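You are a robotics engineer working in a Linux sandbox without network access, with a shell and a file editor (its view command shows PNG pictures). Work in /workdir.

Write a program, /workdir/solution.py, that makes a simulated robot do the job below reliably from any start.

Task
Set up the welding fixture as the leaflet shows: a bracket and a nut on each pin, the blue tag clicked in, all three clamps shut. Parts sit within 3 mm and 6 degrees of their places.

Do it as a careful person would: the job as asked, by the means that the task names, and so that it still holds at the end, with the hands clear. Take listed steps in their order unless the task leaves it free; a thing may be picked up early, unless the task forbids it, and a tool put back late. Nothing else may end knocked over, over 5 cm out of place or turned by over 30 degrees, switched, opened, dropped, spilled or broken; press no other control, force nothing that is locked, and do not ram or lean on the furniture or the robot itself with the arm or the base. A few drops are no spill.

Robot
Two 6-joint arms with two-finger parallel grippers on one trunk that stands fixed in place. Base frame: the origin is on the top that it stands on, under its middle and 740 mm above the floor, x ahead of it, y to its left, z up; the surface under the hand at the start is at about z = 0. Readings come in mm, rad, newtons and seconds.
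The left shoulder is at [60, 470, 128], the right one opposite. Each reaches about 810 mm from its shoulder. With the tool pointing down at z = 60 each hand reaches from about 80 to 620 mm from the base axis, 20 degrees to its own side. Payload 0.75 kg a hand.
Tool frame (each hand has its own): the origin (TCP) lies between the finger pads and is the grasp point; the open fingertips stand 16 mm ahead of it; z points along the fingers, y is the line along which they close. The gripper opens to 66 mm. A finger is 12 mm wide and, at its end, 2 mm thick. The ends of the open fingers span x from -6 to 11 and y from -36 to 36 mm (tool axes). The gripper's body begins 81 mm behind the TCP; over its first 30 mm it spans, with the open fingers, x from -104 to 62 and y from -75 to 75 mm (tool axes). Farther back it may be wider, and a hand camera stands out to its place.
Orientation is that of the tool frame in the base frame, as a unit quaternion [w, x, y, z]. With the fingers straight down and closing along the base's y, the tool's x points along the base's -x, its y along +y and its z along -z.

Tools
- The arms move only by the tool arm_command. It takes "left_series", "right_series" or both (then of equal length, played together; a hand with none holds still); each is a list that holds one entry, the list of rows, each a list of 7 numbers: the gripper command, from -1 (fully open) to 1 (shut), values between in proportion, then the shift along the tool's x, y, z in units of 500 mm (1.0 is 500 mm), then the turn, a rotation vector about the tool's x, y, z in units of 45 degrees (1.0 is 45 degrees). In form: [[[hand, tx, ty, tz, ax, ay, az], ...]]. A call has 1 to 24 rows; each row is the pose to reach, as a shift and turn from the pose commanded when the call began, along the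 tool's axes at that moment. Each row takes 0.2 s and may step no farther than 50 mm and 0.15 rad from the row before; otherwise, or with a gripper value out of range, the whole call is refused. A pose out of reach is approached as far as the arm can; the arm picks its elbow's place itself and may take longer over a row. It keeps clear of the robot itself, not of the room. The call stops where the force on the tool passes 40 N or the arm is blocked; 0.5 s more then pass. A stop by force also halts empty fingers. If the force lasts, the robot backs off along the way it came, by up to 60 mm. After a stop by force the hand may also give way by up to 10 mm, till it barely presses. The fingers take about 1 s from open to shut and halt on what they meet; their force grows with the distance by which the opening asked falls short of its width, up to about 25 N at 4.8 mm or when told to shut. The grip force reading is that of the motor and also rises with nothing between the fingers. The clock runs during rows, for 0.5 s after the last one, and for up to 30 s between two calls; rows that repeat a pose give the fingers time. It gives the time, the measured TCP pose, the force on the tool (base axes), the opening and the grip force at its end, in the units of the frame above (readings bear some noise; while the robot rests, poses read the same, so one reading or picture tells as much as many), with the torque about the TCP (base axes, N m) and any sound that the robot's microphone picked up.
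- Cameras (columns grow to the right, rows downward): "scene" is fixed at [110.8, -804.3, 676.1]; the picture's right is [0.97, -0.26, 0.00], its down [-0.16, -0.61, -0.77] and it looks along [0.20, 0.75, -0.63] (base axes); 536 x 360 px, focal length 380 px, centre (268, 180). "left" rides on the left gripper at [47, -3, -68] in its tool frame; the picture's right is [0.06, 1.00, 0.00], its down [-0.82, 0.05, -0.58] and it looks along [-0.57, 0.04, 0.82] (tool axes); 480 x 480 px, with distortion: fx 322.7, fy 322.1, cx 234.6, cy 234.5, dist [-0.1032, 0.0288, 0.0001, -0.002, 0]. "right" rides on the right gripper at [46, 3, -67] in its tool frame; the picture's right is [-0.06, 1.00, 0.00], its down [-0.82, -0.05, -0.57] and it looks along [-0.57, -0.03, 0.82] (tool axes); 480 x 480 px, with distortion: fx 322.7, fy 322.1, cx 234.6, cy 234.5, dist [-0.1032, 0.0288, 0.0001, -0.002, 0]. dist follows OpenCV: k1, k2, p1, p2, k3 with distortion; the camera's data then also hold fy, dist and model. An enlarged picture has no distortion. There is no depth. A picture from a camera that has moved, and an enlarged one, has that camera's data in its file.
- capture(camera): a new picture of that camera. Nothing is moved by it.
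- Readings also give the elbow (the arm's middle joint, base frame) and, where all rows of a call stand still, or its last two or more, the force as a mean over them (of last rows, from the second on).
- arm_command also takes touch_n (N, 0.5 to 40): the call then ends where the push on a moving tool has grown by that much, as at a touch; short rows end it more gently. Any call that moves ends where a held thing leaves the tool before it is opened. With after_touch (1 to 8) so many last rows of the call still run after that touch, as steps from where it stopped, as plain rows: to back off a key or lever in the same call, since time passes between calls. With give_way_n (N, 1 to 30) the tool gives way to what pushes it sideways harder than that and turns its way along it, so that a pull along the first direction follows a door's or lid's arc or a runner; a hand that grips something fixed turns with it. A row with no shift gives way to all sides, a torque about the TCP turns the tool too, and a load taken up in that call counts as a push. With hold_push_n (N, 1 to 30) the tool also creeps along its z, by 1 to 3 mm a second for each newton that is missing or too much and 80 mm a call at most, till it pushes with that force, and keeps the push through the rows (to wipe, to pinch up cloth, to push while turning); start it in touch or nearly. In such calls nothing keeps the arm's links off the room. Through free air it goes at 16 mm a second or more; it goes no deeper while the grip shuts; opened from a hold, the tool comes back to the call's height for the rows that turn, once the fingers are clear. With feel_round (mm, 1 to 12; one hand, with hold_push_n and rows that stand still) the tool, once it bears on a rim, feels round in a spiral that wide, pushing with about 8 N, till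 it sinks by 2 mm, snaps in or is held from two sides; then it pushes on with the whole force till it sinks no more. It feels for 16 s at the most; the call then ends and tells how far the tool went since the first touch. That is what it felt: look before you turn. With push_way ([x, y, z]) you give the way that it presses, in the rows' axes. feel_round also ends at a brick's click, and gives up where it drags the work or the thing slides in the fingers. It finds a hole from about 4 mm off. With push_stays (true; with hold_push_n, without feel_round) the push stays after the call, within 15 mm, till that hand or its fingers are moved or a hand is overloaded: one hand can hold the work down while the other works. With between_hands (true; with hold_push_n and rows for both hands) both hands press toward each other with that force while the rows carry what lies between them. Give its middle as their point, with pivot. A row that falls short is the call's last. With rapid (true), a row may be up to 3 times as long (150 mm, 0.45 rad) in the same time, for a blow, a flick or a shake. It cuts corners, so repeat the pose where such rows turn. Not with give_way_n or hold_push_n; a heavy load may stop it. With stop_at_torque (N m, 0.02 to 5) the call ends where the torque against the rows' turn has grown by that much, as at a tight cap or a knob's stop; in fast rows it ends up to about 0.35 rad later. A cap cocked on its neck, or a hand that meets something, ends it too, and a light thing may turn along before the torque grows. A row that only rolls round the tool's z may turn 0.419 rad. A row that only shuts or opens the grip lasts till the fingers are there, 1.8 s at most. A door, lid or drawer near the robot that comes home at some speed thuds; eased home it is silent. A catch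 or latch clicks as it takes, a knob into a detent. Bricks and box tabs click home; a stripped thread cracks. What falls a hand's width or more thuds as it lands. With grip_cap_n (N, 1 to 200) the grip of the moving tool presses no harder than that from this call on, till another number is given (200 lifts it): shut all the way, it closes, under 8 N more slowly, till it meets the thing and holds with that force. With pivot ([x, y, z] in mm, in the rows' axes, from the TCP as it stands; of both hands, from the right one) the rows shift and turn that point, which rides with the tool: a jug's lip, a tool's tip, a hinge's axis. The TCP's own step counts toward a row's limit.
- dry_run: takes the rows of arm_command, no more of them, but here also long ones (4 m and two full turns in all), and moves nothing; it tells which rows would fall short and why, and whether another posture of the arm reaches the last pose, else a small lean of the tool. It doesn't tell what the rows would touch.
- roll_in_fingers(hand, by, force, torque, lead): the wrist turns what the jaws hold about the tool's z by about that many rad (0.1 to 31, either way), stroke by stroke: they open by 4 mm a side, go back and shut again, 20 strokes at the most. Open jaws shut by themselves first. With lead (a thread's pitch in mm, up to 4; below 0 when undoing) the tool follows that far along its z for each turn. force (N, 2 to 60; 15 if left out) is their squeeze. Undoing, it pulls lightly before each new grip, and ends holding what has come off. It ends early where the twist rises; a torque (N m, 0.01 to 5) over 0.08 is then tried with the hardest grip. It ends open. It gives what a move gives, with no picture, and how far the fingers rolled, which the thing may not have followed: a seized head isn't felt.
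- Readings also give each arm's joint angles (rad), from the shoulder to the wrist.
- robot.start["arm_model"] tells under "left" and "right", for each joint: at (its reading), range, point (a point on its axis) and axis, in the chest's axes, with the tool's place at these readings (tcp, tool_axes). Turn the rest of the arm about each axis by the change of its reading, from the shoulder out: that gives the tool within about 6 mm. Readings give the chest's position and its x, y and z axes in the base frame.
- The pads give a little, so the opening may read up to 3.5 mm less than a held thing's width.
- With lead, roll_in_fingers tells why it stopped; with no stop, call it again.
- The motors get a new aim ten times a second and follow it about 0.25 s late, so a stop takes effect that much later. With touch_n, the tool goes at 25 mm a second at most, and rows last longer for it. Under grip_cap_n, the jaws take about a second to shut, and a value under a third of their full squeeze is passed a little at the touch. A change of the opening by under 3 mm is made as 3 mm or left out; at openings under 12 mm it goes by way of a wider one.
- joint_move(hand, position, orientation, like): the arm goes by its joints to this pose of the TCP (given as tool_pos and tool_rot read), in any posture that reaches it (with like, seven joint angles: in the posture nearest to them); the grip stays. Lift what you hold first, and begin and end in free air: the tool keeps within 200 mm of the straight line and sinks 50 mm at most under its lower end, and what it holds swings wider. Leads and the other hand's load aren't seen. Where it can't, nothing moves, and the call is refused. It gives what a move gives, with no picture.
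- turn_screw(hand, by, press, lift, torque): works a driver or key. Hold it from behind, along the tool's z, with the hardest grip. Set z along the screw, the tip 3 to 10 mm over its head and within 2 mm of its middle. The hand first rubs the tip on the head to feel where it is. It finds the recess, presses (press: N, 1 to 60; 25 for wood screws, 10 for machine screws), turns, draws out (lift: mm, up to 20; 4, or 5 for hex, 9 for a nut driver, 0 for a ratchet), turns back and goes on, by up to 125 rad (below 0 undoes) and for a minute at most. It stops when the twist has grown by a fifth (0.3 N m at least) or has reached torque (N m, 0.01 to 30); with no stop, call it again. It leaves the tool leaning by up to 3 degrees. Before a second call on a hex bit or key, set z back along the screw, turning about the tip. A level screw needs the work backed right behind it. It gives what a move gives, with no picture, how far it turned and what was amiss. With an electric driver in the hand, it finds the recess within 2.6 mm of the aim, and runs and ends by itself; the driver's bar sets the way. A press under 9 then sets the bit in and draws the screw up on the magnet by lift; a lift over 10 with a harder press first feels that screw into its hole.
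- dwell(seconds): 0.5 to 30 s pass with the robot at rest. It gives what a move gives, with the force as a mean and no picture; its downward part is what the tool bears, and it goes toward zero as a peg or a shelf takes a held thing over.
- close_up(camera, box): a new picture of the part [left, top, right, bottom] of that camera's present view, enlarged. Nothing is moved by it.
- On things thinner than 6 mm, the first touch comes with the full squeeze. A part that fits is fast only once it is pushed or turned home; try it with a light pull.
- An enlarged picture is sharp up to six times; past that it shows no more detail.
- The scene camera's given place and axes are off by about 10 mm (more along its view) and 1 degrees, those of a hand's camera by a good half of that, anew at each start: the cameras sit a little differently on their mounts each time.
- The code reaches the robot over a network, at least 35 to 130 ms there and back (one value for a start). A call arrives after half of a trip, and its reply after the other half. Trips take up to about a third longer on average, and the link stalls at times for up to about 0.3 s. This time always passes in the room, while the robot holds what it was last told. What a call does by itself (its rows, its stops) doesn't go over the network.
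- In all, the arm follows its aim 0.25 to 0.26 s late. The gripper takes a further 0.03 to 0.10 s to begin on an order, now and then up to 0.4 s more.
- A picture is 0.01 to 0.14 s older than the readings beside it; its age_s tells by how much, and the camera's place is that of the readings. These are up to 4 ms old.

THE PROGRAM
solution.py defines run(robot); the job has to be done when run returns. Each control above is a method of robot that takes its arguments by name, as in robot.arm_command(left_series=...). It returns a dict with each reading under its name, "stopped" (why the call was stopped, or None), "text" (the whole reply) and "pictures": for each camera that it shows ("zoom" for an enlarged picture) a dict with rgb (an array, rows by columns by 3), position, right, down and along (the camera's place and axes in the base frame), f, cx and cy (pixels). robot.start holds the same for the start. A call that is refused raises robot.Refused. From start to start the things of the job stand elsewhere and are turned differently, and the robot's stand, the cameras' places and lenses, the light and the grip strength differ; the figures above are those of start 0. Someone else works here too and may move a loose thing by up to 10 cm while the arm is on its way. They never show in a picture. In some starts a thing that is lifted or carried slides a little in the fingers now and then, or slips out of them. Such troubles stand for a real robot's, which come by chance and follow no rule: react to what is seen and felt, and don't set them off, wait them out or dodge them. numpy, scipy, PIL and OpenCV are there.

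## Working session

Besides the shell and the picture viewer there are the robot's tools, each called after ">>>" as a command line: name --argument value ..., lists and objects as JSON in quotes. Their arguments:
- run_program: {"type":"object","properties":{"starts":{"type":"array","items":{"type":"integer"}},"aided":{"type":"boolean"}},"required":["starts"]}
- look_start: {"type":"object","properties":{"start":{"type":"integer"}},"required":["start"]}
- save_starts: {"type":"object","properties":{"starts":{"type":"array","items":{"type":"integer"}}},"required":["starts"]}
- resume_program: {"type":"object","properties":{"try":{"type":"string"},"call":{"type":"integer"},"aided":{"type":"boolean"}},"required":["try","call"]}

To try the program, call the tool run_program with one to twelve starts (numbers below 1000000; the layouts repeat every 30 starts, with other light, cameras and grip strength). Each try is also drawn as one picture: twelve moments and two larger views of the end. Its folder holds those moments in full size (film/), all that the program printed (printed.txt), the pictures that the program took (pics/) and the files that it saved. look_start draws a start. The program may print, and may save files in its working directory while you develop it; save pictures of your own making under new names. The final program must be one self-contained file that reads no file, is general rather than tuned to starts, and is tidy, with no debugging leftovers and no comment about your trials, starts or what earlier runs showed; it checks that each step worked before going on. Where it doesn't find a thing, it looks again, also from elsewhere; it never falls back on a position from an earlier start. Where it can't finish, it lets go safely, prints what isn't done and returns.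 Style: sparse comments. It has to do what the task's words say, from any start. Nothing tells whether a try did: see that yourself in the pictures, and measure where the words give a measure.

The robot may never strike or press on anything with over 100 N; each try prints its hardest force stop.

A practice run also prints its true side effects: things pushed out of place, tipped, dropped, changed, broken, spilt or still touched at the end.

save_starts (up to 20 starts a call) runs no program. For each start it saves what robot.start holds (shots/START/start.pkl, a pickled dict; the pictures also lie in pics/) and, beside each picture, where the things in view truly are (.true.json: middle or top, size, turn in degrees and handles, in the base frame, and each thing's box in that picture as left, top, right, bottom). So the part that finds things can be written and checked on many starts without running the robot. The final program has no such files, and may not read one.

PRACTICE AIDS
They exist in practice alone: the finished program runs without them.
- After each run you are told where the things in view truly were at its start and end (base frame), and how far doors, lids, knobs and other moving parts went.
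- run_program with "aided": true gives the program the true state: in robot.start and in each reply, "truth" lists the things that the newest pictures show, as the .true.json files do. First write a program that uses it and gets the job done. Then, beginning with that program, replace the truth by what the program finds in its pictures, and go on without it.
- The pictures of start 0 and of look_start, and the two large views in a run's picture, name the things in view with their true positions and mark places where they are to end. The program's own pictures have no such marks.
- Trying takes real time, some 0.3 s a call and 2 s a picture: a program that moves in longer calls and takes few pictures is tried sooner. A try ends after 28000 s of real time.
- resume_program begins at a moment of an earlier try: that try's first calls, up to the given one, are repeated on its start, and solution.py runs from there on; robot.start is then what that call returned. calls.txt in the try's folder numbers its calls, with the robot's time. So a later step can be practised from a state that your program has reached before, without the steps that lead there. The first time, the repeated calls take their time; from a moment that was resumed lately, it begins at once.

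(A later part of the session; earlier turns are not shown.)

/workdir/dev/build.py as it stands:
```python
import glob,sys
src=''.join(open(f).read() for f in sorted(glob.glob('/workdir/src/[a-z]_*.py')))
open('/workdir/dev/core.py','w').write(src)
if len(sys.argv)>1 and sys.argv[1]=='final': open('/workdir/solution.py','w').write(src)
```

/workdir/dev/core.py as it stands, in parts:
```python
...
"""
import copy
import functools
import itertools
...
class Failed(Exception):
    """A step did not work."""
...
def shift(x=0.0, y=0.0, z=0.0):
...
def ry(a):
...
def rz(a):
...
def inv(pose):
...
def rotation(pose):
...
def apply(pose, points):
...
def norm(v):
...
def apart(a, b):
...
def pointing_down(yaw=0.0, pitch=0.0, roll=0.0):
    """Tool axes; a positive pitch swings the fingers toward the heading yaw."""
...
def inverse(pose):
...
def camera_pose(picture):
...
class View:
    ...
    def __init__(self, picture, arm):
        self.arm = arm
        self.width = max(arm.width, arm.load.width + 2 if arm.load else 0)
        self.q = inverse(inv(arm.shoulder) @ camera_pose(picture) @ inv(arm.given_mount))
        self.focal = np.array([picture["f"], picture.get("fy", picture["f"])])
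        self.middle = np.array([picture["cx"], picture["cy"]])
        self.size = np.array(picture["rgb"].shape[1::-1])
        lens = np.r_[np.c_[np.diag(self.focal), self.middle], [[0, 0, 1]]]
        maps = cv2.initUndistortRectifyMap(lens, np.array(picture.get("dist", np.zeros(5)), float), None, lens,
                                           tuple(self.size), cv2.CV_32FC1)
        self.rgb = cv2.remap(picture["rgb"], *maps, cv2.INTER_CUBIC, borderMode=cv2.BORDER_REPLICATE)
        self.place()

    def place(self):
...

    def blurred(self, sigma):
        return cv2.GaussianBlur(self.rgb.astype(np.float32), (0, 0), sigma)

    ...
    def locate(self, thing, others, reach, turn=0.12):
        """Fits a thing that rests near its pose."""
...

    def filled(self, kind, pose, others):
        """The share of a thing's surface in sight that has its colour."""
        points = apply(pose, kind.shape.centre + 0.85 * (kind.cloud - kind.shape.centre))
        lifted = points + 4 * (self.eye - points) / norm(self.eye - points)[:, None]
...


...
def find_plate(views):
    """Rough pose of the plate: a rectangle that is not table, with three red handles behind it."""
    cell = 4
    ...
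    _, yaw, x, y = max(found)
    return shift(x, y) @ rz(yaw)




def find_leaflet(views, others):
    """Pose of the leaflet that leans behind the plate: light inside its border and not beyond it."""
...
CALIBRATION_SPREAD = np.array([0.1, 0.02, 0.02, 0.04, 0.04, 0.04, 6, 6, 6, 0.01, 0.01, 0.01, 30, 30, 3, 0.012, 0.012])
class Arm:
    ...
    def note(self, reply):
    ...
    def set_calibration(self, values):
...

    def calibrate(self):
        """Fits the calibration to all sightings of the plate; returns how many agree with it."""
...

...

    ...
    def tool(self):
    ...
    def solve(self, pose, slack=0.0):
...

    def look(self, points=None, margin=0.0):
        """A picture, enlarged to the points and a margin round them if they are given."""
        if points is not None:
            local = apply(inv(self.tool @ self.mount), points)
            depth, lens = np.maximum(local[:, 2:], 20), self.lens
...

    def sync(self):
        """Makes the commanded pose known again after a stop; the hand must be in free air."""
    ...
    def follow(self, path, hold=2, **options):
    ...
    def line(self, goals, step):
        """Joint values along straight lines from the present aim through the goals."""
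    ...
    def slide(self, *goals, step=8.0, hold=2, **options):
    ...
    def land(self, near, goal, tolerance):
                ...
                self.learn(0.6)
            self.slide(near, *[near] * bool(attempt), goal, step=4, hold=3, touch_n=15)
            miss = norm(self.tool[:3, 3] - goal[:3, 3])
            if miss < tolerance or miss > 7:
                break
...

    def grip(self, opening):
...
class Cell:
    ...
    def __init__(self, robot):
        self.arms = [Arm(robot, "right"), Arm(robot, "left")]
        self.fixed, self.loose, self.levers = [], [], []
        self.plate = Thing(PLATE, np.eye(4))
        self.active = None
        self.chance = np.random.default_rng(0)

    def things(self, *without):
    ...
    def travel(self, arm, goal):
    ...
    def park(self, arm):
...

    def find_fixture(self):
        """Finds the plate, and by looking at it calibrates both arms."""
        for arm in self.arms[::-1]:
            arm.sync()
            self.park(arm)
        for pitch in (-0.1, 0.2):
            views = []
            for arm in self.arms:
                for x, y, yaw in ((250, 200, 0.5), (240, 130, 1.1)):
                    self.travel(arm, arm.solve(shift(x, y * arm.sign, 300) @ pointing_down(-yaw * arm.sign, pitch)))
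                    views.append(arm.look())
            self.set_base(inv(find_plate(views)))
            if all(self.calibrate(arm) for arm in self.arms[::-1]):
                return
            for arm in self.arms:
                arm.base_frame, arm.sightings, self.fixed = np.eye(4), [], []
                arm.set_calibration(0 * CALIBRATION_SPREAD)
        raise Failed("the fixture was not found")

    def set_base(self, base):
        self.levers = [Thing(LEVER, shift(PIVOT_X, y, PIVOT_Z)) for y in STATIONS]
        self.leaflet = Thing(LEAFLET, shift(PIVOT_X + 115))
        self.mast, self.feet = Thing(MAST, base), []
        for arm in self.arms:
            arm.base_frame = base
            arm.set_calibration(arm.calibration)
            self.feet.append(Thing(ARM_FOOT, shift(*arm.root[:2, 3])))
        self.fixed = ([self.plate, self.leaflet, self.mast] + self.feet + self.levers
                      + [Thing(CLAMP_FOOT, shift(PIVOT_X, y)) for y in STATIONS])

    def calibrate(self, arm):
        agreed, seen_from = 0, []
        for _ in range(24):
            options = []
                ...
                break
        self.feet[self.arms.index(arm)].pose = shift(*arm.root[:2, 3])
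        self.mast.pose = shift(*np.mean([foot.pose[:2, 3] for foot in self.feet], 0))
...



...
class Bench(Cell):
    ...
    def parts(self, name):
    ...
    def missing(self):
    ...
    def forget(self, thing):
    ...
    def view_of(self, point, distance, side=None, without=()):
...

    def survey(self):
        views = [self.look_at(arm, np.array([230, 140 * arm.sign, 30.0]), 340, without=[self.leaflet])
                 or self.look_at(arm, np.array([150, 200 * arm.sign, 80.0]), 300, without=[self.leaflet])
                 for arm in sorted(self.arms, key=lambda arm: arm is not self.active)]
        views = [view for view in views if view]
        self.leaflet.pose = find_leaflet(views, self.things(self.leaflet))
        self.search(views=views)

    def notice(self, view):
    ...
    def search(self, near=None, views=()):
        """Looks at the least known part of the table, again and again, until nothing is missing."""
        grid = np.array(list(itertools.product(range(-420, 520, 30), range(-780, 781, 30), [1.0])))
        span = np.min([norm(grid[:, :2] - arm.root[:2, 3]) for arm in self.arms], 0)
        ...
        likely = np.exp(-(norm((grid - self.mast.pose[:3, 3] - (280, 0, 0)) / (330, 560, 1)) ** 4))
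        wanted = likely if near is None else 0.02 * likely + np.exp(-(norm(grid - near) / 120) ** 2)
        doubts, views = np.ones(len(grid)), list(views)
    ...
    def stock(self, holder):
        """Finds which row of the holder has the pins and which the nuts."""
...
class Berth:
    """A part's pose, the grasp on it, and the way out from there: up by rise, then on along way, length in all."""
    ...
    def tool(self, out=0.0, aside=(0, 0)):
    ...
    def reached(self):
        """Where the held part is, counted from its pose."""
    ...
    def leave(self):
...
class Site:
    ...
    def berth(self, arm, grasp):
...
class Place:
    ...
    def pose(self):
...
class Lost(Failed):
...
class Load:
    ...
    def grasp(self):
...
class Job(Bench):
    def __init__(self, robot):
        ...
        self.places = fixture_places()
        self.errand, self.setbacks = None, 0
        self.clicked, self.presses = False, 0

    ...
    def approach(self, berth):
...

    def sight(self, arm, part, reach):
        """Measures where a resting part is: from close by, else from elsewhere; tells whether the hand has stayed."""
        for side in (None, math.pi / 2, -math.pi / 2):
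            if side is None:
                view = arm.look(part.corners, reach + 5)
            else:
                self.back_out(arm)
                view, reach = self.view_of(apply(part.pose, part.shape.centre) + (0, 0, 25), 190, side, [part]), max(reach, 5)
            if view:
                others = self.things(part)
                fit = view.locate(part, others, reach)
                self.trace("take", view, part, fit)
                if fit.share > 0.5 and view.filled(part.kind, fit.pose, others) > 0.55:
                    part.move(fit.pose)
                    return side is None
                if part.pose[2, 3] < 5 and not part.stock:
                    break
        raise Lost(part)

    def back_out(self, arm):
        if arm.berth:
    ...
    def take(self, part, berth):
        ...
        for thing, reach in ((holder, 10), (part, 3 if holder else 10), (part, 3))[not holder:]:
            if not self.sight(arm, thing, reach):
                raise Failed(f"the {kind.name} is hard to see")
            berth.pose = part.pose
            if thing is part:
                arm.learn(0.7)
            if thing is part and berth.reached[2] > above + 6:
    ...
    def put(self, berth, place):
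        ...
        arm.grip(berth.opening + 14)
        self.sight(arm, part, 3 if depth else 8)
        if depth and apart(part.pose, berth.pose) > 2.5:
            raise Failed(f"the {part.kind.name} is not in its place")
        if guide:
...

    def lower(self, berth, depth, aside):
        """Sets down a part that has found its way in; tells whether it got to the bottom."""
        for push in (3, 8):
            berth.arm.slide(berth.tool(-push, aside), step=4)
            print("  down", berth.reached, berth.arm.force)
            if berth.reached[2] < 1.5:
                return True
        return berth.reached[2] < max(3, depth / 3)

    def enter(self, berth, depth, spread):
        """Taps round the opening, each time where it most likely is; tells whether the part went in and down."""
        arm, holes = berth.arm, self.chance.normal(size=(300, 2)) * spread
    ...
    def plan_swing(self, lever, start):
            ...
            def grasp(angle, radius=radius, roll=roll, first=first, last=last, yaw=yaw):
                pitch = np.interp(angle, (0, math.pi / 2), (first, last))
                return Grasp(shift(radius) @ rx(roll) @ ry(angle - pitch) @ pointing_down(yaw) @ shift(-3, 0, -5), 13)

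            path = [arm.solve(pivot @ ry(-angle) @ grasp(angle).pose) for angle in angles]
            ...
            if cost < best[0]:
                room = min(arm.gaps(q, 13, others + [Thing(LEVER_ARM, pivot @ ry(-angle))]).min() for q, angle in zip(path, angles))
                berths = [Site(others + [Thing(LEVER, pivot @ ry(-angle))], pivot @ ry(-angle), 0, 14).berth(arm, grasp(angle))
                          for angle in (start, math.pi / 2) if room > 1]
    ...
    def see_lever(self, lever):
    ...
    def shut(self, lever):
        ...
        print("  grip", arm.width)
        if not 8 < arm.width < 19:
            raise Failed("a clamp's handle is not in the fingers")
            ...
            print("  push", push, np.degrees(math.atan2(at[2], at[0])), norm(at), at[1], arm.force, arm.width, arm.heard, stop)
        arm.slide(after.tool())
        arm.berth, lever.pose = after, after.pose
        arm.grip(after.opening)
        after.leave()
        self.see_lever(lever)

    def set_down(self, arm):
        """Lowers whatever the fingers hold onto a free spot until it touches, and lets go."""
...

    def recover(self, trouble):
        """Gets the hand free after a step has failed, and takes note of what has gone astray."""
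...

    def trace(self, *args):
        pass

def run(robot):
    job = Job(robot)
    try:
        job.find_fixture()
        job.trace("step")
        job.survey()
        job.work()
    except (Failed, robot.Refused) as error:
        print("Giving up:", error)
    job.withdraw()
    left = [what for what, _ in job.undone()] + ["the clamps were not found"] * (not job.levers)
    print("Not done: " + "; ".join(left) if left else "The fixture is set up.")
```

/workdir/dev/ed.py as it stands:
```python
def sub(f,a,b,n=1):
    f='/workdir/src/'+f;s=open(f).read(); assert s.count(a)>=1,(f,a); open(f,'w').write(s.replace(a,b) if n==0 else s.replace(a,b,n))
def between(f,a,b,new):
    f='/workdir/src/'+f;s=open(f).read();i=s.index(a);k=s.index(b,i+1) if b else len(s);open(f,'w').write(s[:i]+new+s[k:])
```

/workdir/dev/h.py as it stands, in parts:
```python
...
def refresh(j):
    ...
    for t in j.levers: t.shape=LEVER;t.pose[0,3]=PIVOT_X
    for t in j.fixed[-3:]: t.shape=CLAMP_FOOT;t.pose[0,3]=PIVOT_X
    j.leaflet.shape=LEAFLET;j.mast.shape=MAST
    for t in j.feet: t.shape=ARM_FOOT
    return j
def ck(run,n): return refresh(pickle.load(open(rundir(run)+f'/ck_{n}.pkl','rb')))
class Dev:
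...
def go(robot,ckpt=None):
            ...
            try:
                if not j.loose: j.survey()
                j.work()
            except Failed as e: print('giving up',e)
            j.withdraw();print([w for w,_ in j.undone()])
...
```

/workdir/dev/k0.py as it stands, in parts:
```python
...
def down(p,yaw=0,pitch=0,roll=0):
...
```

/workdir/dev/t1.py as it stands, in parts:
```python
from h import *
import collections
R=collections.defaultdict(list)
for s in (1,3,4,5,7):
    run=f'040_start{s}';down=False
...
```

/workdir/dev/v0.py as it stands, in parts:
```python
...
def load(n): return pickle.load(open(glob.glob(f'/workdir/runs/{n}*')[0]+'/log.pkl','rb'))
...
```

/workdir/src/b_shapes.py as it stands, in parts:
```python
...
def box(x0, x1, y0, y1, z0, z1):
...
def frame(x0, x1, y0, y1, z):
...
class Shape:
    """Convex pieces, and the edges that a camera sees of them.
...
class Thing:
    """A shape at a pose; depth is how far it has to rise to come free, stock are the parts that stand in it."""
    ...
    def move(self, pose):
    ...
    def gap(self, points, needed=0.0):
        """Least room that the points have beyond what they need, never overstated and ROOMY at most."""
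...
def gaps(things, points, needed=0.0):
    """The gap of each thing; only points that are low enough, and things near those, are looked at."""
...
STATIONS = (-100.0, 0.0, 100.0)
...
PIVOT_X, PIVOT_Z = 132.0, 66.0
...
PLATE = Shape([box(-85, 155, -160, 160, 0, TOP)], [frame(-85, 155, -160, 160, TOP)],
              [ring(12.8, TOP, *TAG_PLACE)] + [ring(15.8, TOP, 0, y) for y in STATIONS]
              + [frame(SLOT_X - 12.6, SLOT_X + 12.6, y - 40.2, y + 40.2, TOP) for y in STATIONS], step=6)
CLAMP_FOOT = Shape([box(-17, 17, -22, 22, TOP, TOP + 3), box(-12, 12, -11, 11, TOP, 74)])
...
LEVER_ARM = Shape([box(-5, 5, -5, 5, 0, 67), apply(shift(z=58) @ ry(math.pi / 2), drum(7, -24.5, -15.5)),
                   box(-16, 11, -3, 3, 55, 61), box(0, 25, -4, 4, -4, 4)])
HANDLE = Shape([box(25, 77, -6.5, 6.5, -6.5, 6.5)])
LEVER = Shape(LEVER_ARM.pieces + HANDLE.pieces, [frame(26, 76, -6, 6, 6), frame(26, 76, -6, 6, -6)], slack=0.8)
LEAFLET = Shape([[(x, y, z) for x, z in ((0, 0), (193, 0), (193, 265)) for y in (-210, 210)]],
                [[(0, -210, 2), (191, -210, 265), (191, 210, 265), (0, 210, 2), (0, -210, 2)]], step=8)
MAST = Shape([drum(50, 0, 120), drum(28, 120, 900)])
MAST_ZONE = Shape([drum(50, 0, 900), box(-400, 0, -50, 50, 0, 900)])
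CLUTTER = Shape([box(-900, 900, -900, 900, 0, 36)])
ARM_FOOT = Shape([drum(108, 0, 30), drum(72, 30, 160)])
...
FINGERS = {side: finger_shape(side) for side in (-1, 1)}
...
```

```bash
cd /workdir/dev; cp -r ../src /tmp/src_040; cat > e1.py <<'E'
from ed import *
sub('a_geometry.py','import copy\n','import collections\nimport copy\n')
sub('b_shapes.py','HANDLE = Shape([box(25, 77, -6.5, 6.5, -6.5, 6.5)])','HANDLE = Shape([box(25, 77, -9, 9, -6.5, 6.5)])')
sub('b_shapes.py','[frame(26, 76, -6, 6, 6), frame(26, 76, -6, 6, -6)]','[frame(26, 76, -8.5, 8.5, z) for z in (-6, 6)]')
sub('b_shapes.py','CLUTTER = ','WALLS = Shape([box(-400, 800, 660, 700, 0, 900)]), Shape([box(780, 820, -900, 700, 0, 900)])\nCLUTTER = ')
sub('c_vision.py','''        self.arm = arm
        self.width = max(arm.width, arm.load.width + 2 if arm.load else 0)
        self.q = inverse(inv(arm.shoulder) @ camera_pose(picture) @ inv(arm.given_mount))
''','''        self.arm, self.q, self.tool = arm, arm.q, arm.tool
        self.camera = self.tool @ arm.mount
        self.eye = self.camera[:3, 3]
        self.width = max(arm.width, arm.load.width + 2 if arm.load else 0)
        self.fingers = [Thing(shape, self.tool @ shift(y=side * self.width / 2)) for side, shape in FINGERS.items()]
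''')
between('c_vision.py','        self.place()\n','    def blurred','\n')
sub('c_vision.py','''    def filled(self, kind, pose, others):''','''    def proud(self, thing, others):
        """How far a thing's highest corner stands above where it would be if the thing rested at its pose."""
        shape, axes = thing.shape, shift(*thing.shape.centre) @ rotation(thing.pose).T
        fits = [self.fit(shape, thing.pose, others, (2, 2, 3, 0.07, 0.07, 0.03), reach, axes=axes) for reach in (1, 2.5, 5)]
        return apply(max(fits, key=lambda fit: fit.share).pose - thing.pose, shape.box)[:, 2].max()

    def filled(self, kind, pose, others):''')
sub('c_vision.py','    return shift(x, y) @ rz(yaw)\n\n\n\n\n','    return shift(x, y) @ rz(yaw)\n\n\n')
open('/workdir/src/c_vision.py','a').write('\n\n')
sub('d_arm.py','''        """A picture, enlarged to the points and a margin round them if they are given."""
''','''        """A picture, enlarged to the points and a margin round them if they are given."""
        self.settle()
''')
sub('d_arm.py','''    def look(self, points''','''    def settle(self):
        for _ in range(4):
            before = self.tool
            self.note(self.robot.dwell(seconds=0.5))
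            if norm((self.tool - before)[:3, 3]) < 0.6:
                break

    def look(self, points''')
sub('d_arm.py',', goal, step=4, hold=3, touch_n=15)',', goal, step=4, hold=3)')
sub('d_arm.py','''            if miss < tolerance or miss > 7:''','''            print("  land", self.tool[:3, 3] - goal[:3, 3], self.force)
            if miss < tolerance or miss > 7:''')
open('/workdir/src/d_arm.py','a').write('\n')

between('e_cell.py','    def find_fixture','    def calibrate(','''    def find_fixture(self):
        """Finds the plate, and by looking at it calibrates both arms."""
        self.fixed = []
        for arm in self.arms:
            arm.base_frame, arm.sightings = np.eye(4), []
            arm.set_calibration(0 * CALIBRATION_SPREAD)
        for arm in sorted(self.arms[::-1], key=lambda arm: arm is not self.active):
            arm.sync()
            self.park(arm)
        views, pitch = [], (-0.1, 0.2, 0.05)[self.setbacks % 3]
        for arm in self.arms:
            for x, y, yaw in ((250, 200, 0.5), (240, 130, 1.1)):
                self.travel(arm, arm.solve(shift(x, y * arm.sign, 300) @ pointing_down(-yaw * arm.sign, pitch)))
                views.append(arm.look())
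        base = inv(find_plate(views))
        for arm in self.arms:
            arm.base_frame = base
            arm.set_calibration(arm.calibration)
        self.fixed = [self.plate, self.leaflet, self.mast, *self.walls, *self.feet, *self.levers,
                      *(Thing(CLAMP_FOOT, shift(PIVOT_X, y)) for y in STATIONS)]
        self.place_stand()
        if not all(self.calibrate(arm) for arm in self.arms[::-1]):
            raise Failed("the fixture was not found")

    def place_stand(self):
        """Puts the arms' feet, the mast and the walls where the calibration has the shoulders."""
        for foot, arm in zip(self.feet, self.arms):
            foot.pose = shift(*arm.root[:2, 3])
        right, left = (foot.pose[:2, 3] for foot in self.feet)
        for thing in self.mast, *self.walls:
            thing.pose = shift(*(left + right) / 2) @ rz(math.atan2(*(left - right)[::-1]) - math.pi / 2) @ shift(-60)

''')
between('e_cell.py','        self.feet[self.arms.index(arm)]',None,'''        self.place_stand()
        return agreed >= 7


''')
sub('e_cell.py','''        self.fixed, self.loose, self.levers = [], [], []
        self.plate = Thing(PLATE, np.eye(4))
        self.active = None
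''','''        self.plate, self.leaflet = Thing(PLATE, np.eye(4)), Thing(LEAFLET, shift(PIVOT_X + 115))
        self.levers = [Thing(LEVER, shift(PIVOT_X, y, PIVOT_Z)) for y in STATIONS]
        self.mast, *self.walls = (Thing(shape, np.eye(4)) for shape in (MAST, *WALLS))
        self.feet = [Thing(ARM_FOOT, np.eye(4)) for _ in self.arms]
        self.fixed, self.loose = [], []
        self.active, self.setbacks = None, 0
''')
sub('f_search.py','\n\n# ---','# ---')
between('f_search.py','        grid = np.array(list','        wanted = likely if','''        spots = np.array(list(itertools.product(range(-45, 700, 30), range(-720, 631, 30), [1.0])))
        spots = spots[[all(thing.gap([point]) > 0 for thing in self.fixed) for point in apply(self.mast.pose, spots)]]
        grid, likely = apply(self.mast.pose, spots), np.exp(-(norm((spots - (310, -30, 1)) / (340, 560, 1)) ** 4))
        between = norm(grid[:, None] - grid)
''')
sub('f_search.py','''        self.leaflet.pose = find_leaflet(views, self.things(self.leaflet))
        self.search(views=views)
''','''        self.leaflet.pose = find_leaflet(views, self.things(self.leaflet))
        return views
''')
sub('f_search.py','''    def survey(self):
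''','''    def survey(self):
        """Looks over the table with each arm and finds the leaflet; returns the views."""
''')
sub('g_plan.py','\n\n# ---','# ---') if open('/workdir/src/g_plan.py').read().startswith('\n') else None
open('/workdir/src/g_plan.py','a').write('\n\n')
sub('h_job.py','\n\n# ---','# ---')
sub('h_job.py','        self.errand, self.setbacks = None, 0\n','        self.surveyed, self.errand = False, None\n')
between('h_job.py','    def sight(self','    def back_out','''    def sight(self, arm, part, reach):
        """Measures where a resting part is, from close by or else from elsewhere; returns the view that showed it."""
        for side in (None, math.pi / 2, -math.pi / 2):
            if side is None:
                view = arm.look(part.corners, reach + 5)
            else:
                self.back_out(arm)
                view, reach = self.view_of(apply(part.pose, part.shape.centre) + (0, 0, 25), 190, side, [part]), max(reach, 5)
            if view:
                others = self.things(part)
                fit = view.locate(part, others, reach)
                self.trace("take", view, part, fit)
                if fit.share > 0.5 and fit.share + view.filled(part.kind, fit.pose, others) > 1.2:
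                    part.move(fit.pose)
                    return view
                if part.pose[2, 3] < 5 and not part.stock:
                    break
        raise Lost(part)

''')
sub('h_job.py','''            if not self.sight(arm, thing, reach):
                raise Failed(f"the {kind.name} is hard to see")
            berth.pose = part.pose
''','''            self.sight(arm, thing, reach)
            berth.pose = part.pose
            if not arm.berth:
                self.approach(berth)
''')
sub('h_job.py','''        self.sight(arm, part, 3 if depth else 8)
        if depth and apart(part.pose, berth.pose) > 2.5:
''','''        view = self.sight(arm, part, 3 if depth else 8)
        print("  proud", view.proud(Thing(part.shape, berth.pose), self.things(part)))
        if depth and (apart(part.pose, berth.pose) > 2.5 or view.proud(Thing(part.shape, berth.pose), self.things(part)) > 6):
''')
between('h_job.py','    def lower(self','    def enter','''    def lower(self, berth, depth, aside):
        """Sets down a part that has found its way in, rubbing it along if an end hangs; tells whether it got down."""
        along = 5 * berth.pose[:2, 0] * bool(depth)
        for goals, within in (([(-3, aside)], 1.5), ([(-6, aside + along), (-6, aside - along), (-8, aside)], 2.5)):
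            berth.arm.slide(*(berth.tool(*goal) for goal in goals), step=3.5)
            print("  down", berth.reached, berth.arm.force)
            if berth.reached[2] < within:
                return True
        return False

''')
sub('h_job.py','@ shift(-3, 0, -5), 13)','@ shift(-3, 0, -5),\n                             18 + 10 * abs(roll))')
sub('h_job.py','''                room = min(arm.gaps(q, 13, others + [Thing(LEVER_ARM, pivot @ ry(-angle))]).min() for q, angle in zip(path, angles))
''','''                room = min(arm.gaps(q, grasp(angle).width, others + [Thing(LEVER_ARM, pivot @ ry(-angle))]).min()
                           for q, angle in zip(path, angles))
''')
sub('h_job.py','pivot @ ry(-angle), 0, 14)','pivot @ ry(-angle), 0, 12)')
sub('h_job.py','if not 8 < arm.width < 19:','if not 13 < arm.width < 25:')
sub('h_job.py','''        arm.slide(after.tool())
        arm.berth, lever.pose = after, after.pose
        arm.grip(after.opening)
        after.leave()
        self.see_lever(lever)
''','''        angle = math.atan2(*apply(inv(pivot) @ arm.tool, (3, 0, 5))[[2, 0]])
        if angle < 1.3:
            after = Berth(arm, pivot @ ry(-angle), grasp(angle), 12, 0, -arm.tool[:3, 2])
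            after.length = 30
        arm.berth, lever.pose = after, after.pose @ ry(0.1)
        arm.follow(arm.line([after.tool()], 4))
        arm.grip(after.opening)
        after.leave()
        self.see_lever(lever)
''')
between('h_job.py','    def recover(self','    def trace(','''    def free_hand(self, arm):
        """Notes whether the load is gone, lets go of anything else and draws back."""
        arm.settle()
        if arm.load and arm.width < max(1, arm.load.width - 10):
            part, arm.load.part.pose, arm.load = arm.load.part, arm.tool @ arm.load.seat, None
            self.forget(part)
        if arm.berth and not arm.load:
            arm.grip(max(arm.berth.opening, arm.width + 6))
        self.back_out(arm)

    def recover(self, trouble):
        """Gets the hand free after a step has failed, and takes note of what has gone astray."""
        self.setbacks += 1
        if isinstance(trouble, Lost):
            self.forget(trouble.part)
        if self.active:
            self.free_hand(self.active)
            if self.setbacks > 3:
                self.set_down(self.active)

    def undone(self):
        """What is left to do, in the leaflet's order."""
        steps = [(f"{place.kind.name} into its place", functools.partial(self.fill, place.kind))
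                 for place in self.places if not place.part]
        tag = self.places[0].part
        if tag and tag.kind.name == "tag" and not self.clicked and self.presses < 3:
            steps.insert(0, ("tag clicked in", functools.partial(self.click_in, tag)))
        return steps + [("clamp shut", functools.partial(self.shut, lever))
                        for lever in self.levers if lever.pose[2, 0] < 0.999]

    def next_step(self):
        if not self.surveyed:
            self.find_fixture()
            views = self.survey()
            self.surveyed, self.setbacks = True, 0
            self.trace("step")
            self.search(views=views)
        elif self.missing():
            self.search(self.last_seen)
        elif self.slots:
            self.stock(self.parts("holder")[0])
        else:
            self.undone()[0][1]()

    def work(self):
        trouble = None
        for _ in range(150):
            try:
                if trouble:
                    self.recover(trouble)
                trouble = None
                self.trace("step")
                if not self.undone():
                    return
                self.next_step()
            except Failed as error:
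                print("trouble:", error)
                trouble = error
                if self.setbacks > 7:
                    raise

    def withdraw(self):
        """Sets down what is still held and takes the hand out of the way."""
        arm = self.active
        for step in (self.free_hand, self.set_down, self.park) if arm else ():
            try:
                step(arm)
            except (Failed, arm.robot.Refused) as error:
                print("trouble:", error)

''')
between('h_job.py','def run(robot)',None,'''def run(robot):
    cv2.setNumThreads(1)
    job = Job(robot)
    try:
        job.work()
    except (Failed, robot.Refused) as error:
        print("Giving up:", error)
    job.withdraw()
    left = collections.Counter(what for what, _ in job.undone())
    print("Not done: " + ", ".join(f"{count} x {what}" for what, count in left.items()) if left else "The fixture is set up.")
''')
E
python3 e1.py && python3 build.py && python3 - <<'E'
import re
s=open('/workdir/dev/h.py').read()
s=s.replace("    for t in j.feet: t.shape=ARM_FOOT\n","    for t in j.feet: t.shape=ARM_FOOT\n    for t,sh in zip(getattr(j,'walls',[]),WALLS): t.shape=sh\n")
s=s.replace("""            try:
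                if not j.loose: j.survey()
                j.work()""","""            try:
                j.work()""")
s=s.replace("    for t in j.fixed[-3:]: t.shape=CLAMP_FOOT;t.pose[0,3]=PIVOT_X\n","")
open('/workdir/dev/h.py','w').write(s)
E
grep -n -B3 "^# -----" core.py | grep -v "^[0-9]*-$" ; grep -n "\.place()\|given_mount" *.py | head; python3 -c "import h"; cat ../solution.py
```

```text
20-    """A step did not work."""
23:# ---------------------------------------------------------------- poses
--
83-    return rz(yaw) @ ry(-pitch) @ rx(roll) @ np.diag([-1.0, 1, -1, 1])
86:# ---------------------------------------------------------------- arm kinematics, from the shoulder
--
129-    return torques
132:# ---------------------------------------------------------------- shapes
--
408-                    drum(38, -215, -130), box(-66, -38, -14, 14, -128, -106), HOUSING,
409-                    box(18, 58, -9, 9, -90, -69)]).cloud(16)
411:# ---------------------------------------------------------------- seeing
--
714-    return shift(x, y) @ rz(yaw)
717:# ---------------------------------------------------------------- one arm
--
924:# ---------------------------------------------------------------- the work cell
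--
1115-        return agreed >= 7
1118:# ---------------------------------------------------------------- finding the parts
--
1232-                self.loose += stock
1233-                return
1234-        raise Failed("the pins and nuts were not found")
1235:# ---------------------------------------------------------------- choosing arm and grasp
--
1350-    return limit, best
1353:# ---------------------------------------------------------------- the job
core.py:739:        self.given_mount = inv(self.shoulder @ forward(self.q)) @ camera_pose(self.lens)
core.py:760:        self.mount = from_vector(values[6:12]) @ self.given_mount
e1.py:8:        self.q = inverse(inv(arm.shoulder) @ camera_pose(picture) @ inv(arm.given_mount))
e1.py:15:between('c_vision.py','        self.place()\n','    def blurred','\n')
import sys,os; os.environ['OMP_NUM_THREADS']='1'; os.environ['OPENBLAS_NUM_THREADS']='1'; sys.path.insert(0,'/workdir/dev')
from h import *
def run(robot): cv2.setNumThreads(1); skipping(); go(robot)
```

```bash
cd /workdir/dev; python3 - <<'E'
from ed import *
sub('e_cell.py','''        self.fixed = []
        for arm in self.arms:
            arm.base_frame, arm.sightings = np.eye(4), []
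            arm.set_calibration(0 * CALIBRATION_SPREAD)
        for arm in sorted(self.arms[::-1], key=lambda arm: arm is not self.active):
            arm.sync()
            self.park(arm)
''','''        for arm in self.arms[::-1]:
            arm.sync()
            self.park(arm)
        self.fixed = []
        for arm in self.arms:
            arm.base_frame, arm.sightings = np.eye(4), []
            arm.set_calibration(0 * CALIBRATION_SPREAD)
''')
open('build.py','w').write('''import glob,sys
src='\\n\\n\\n'.join(open(f).read().strip('\\n') for f in sorted(glob.glob('/workdir/src/[a-z]_*.py')))+'\\n'
open('/workdir/dev/core.py','w').write(src)
if len(sys.argv)>1 and sys.argv[1]=='final': open('/workdir/solution.py','w').write(src)
''')
E
python3 build.py; python3 -m pyflakes core.py 2>&1 | head; python3 - <<'E'
import sys;sys.path.insert(0,'/workdir/dev')
from h import *
class R: start=pickle.load(open('/workdir/shots/3/start.pkl','rb'))
j=Job(R);print(len(j.undone()));j.place_stand();print(j.mast.pose)
E
df -h /workdir | tail -1; du -sh /workdir/runs
```

```text
python3.13: No module named pyflakes
19
[[1. 0. 0. 0.]
 [0. 1. 0. 0.]
 [0. 0. 1. 0.]
 [0. 0. 0. 1.]]
/dev/vda        252G  4.5G   77G   6% /
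3.0G	/workdir/runs
```

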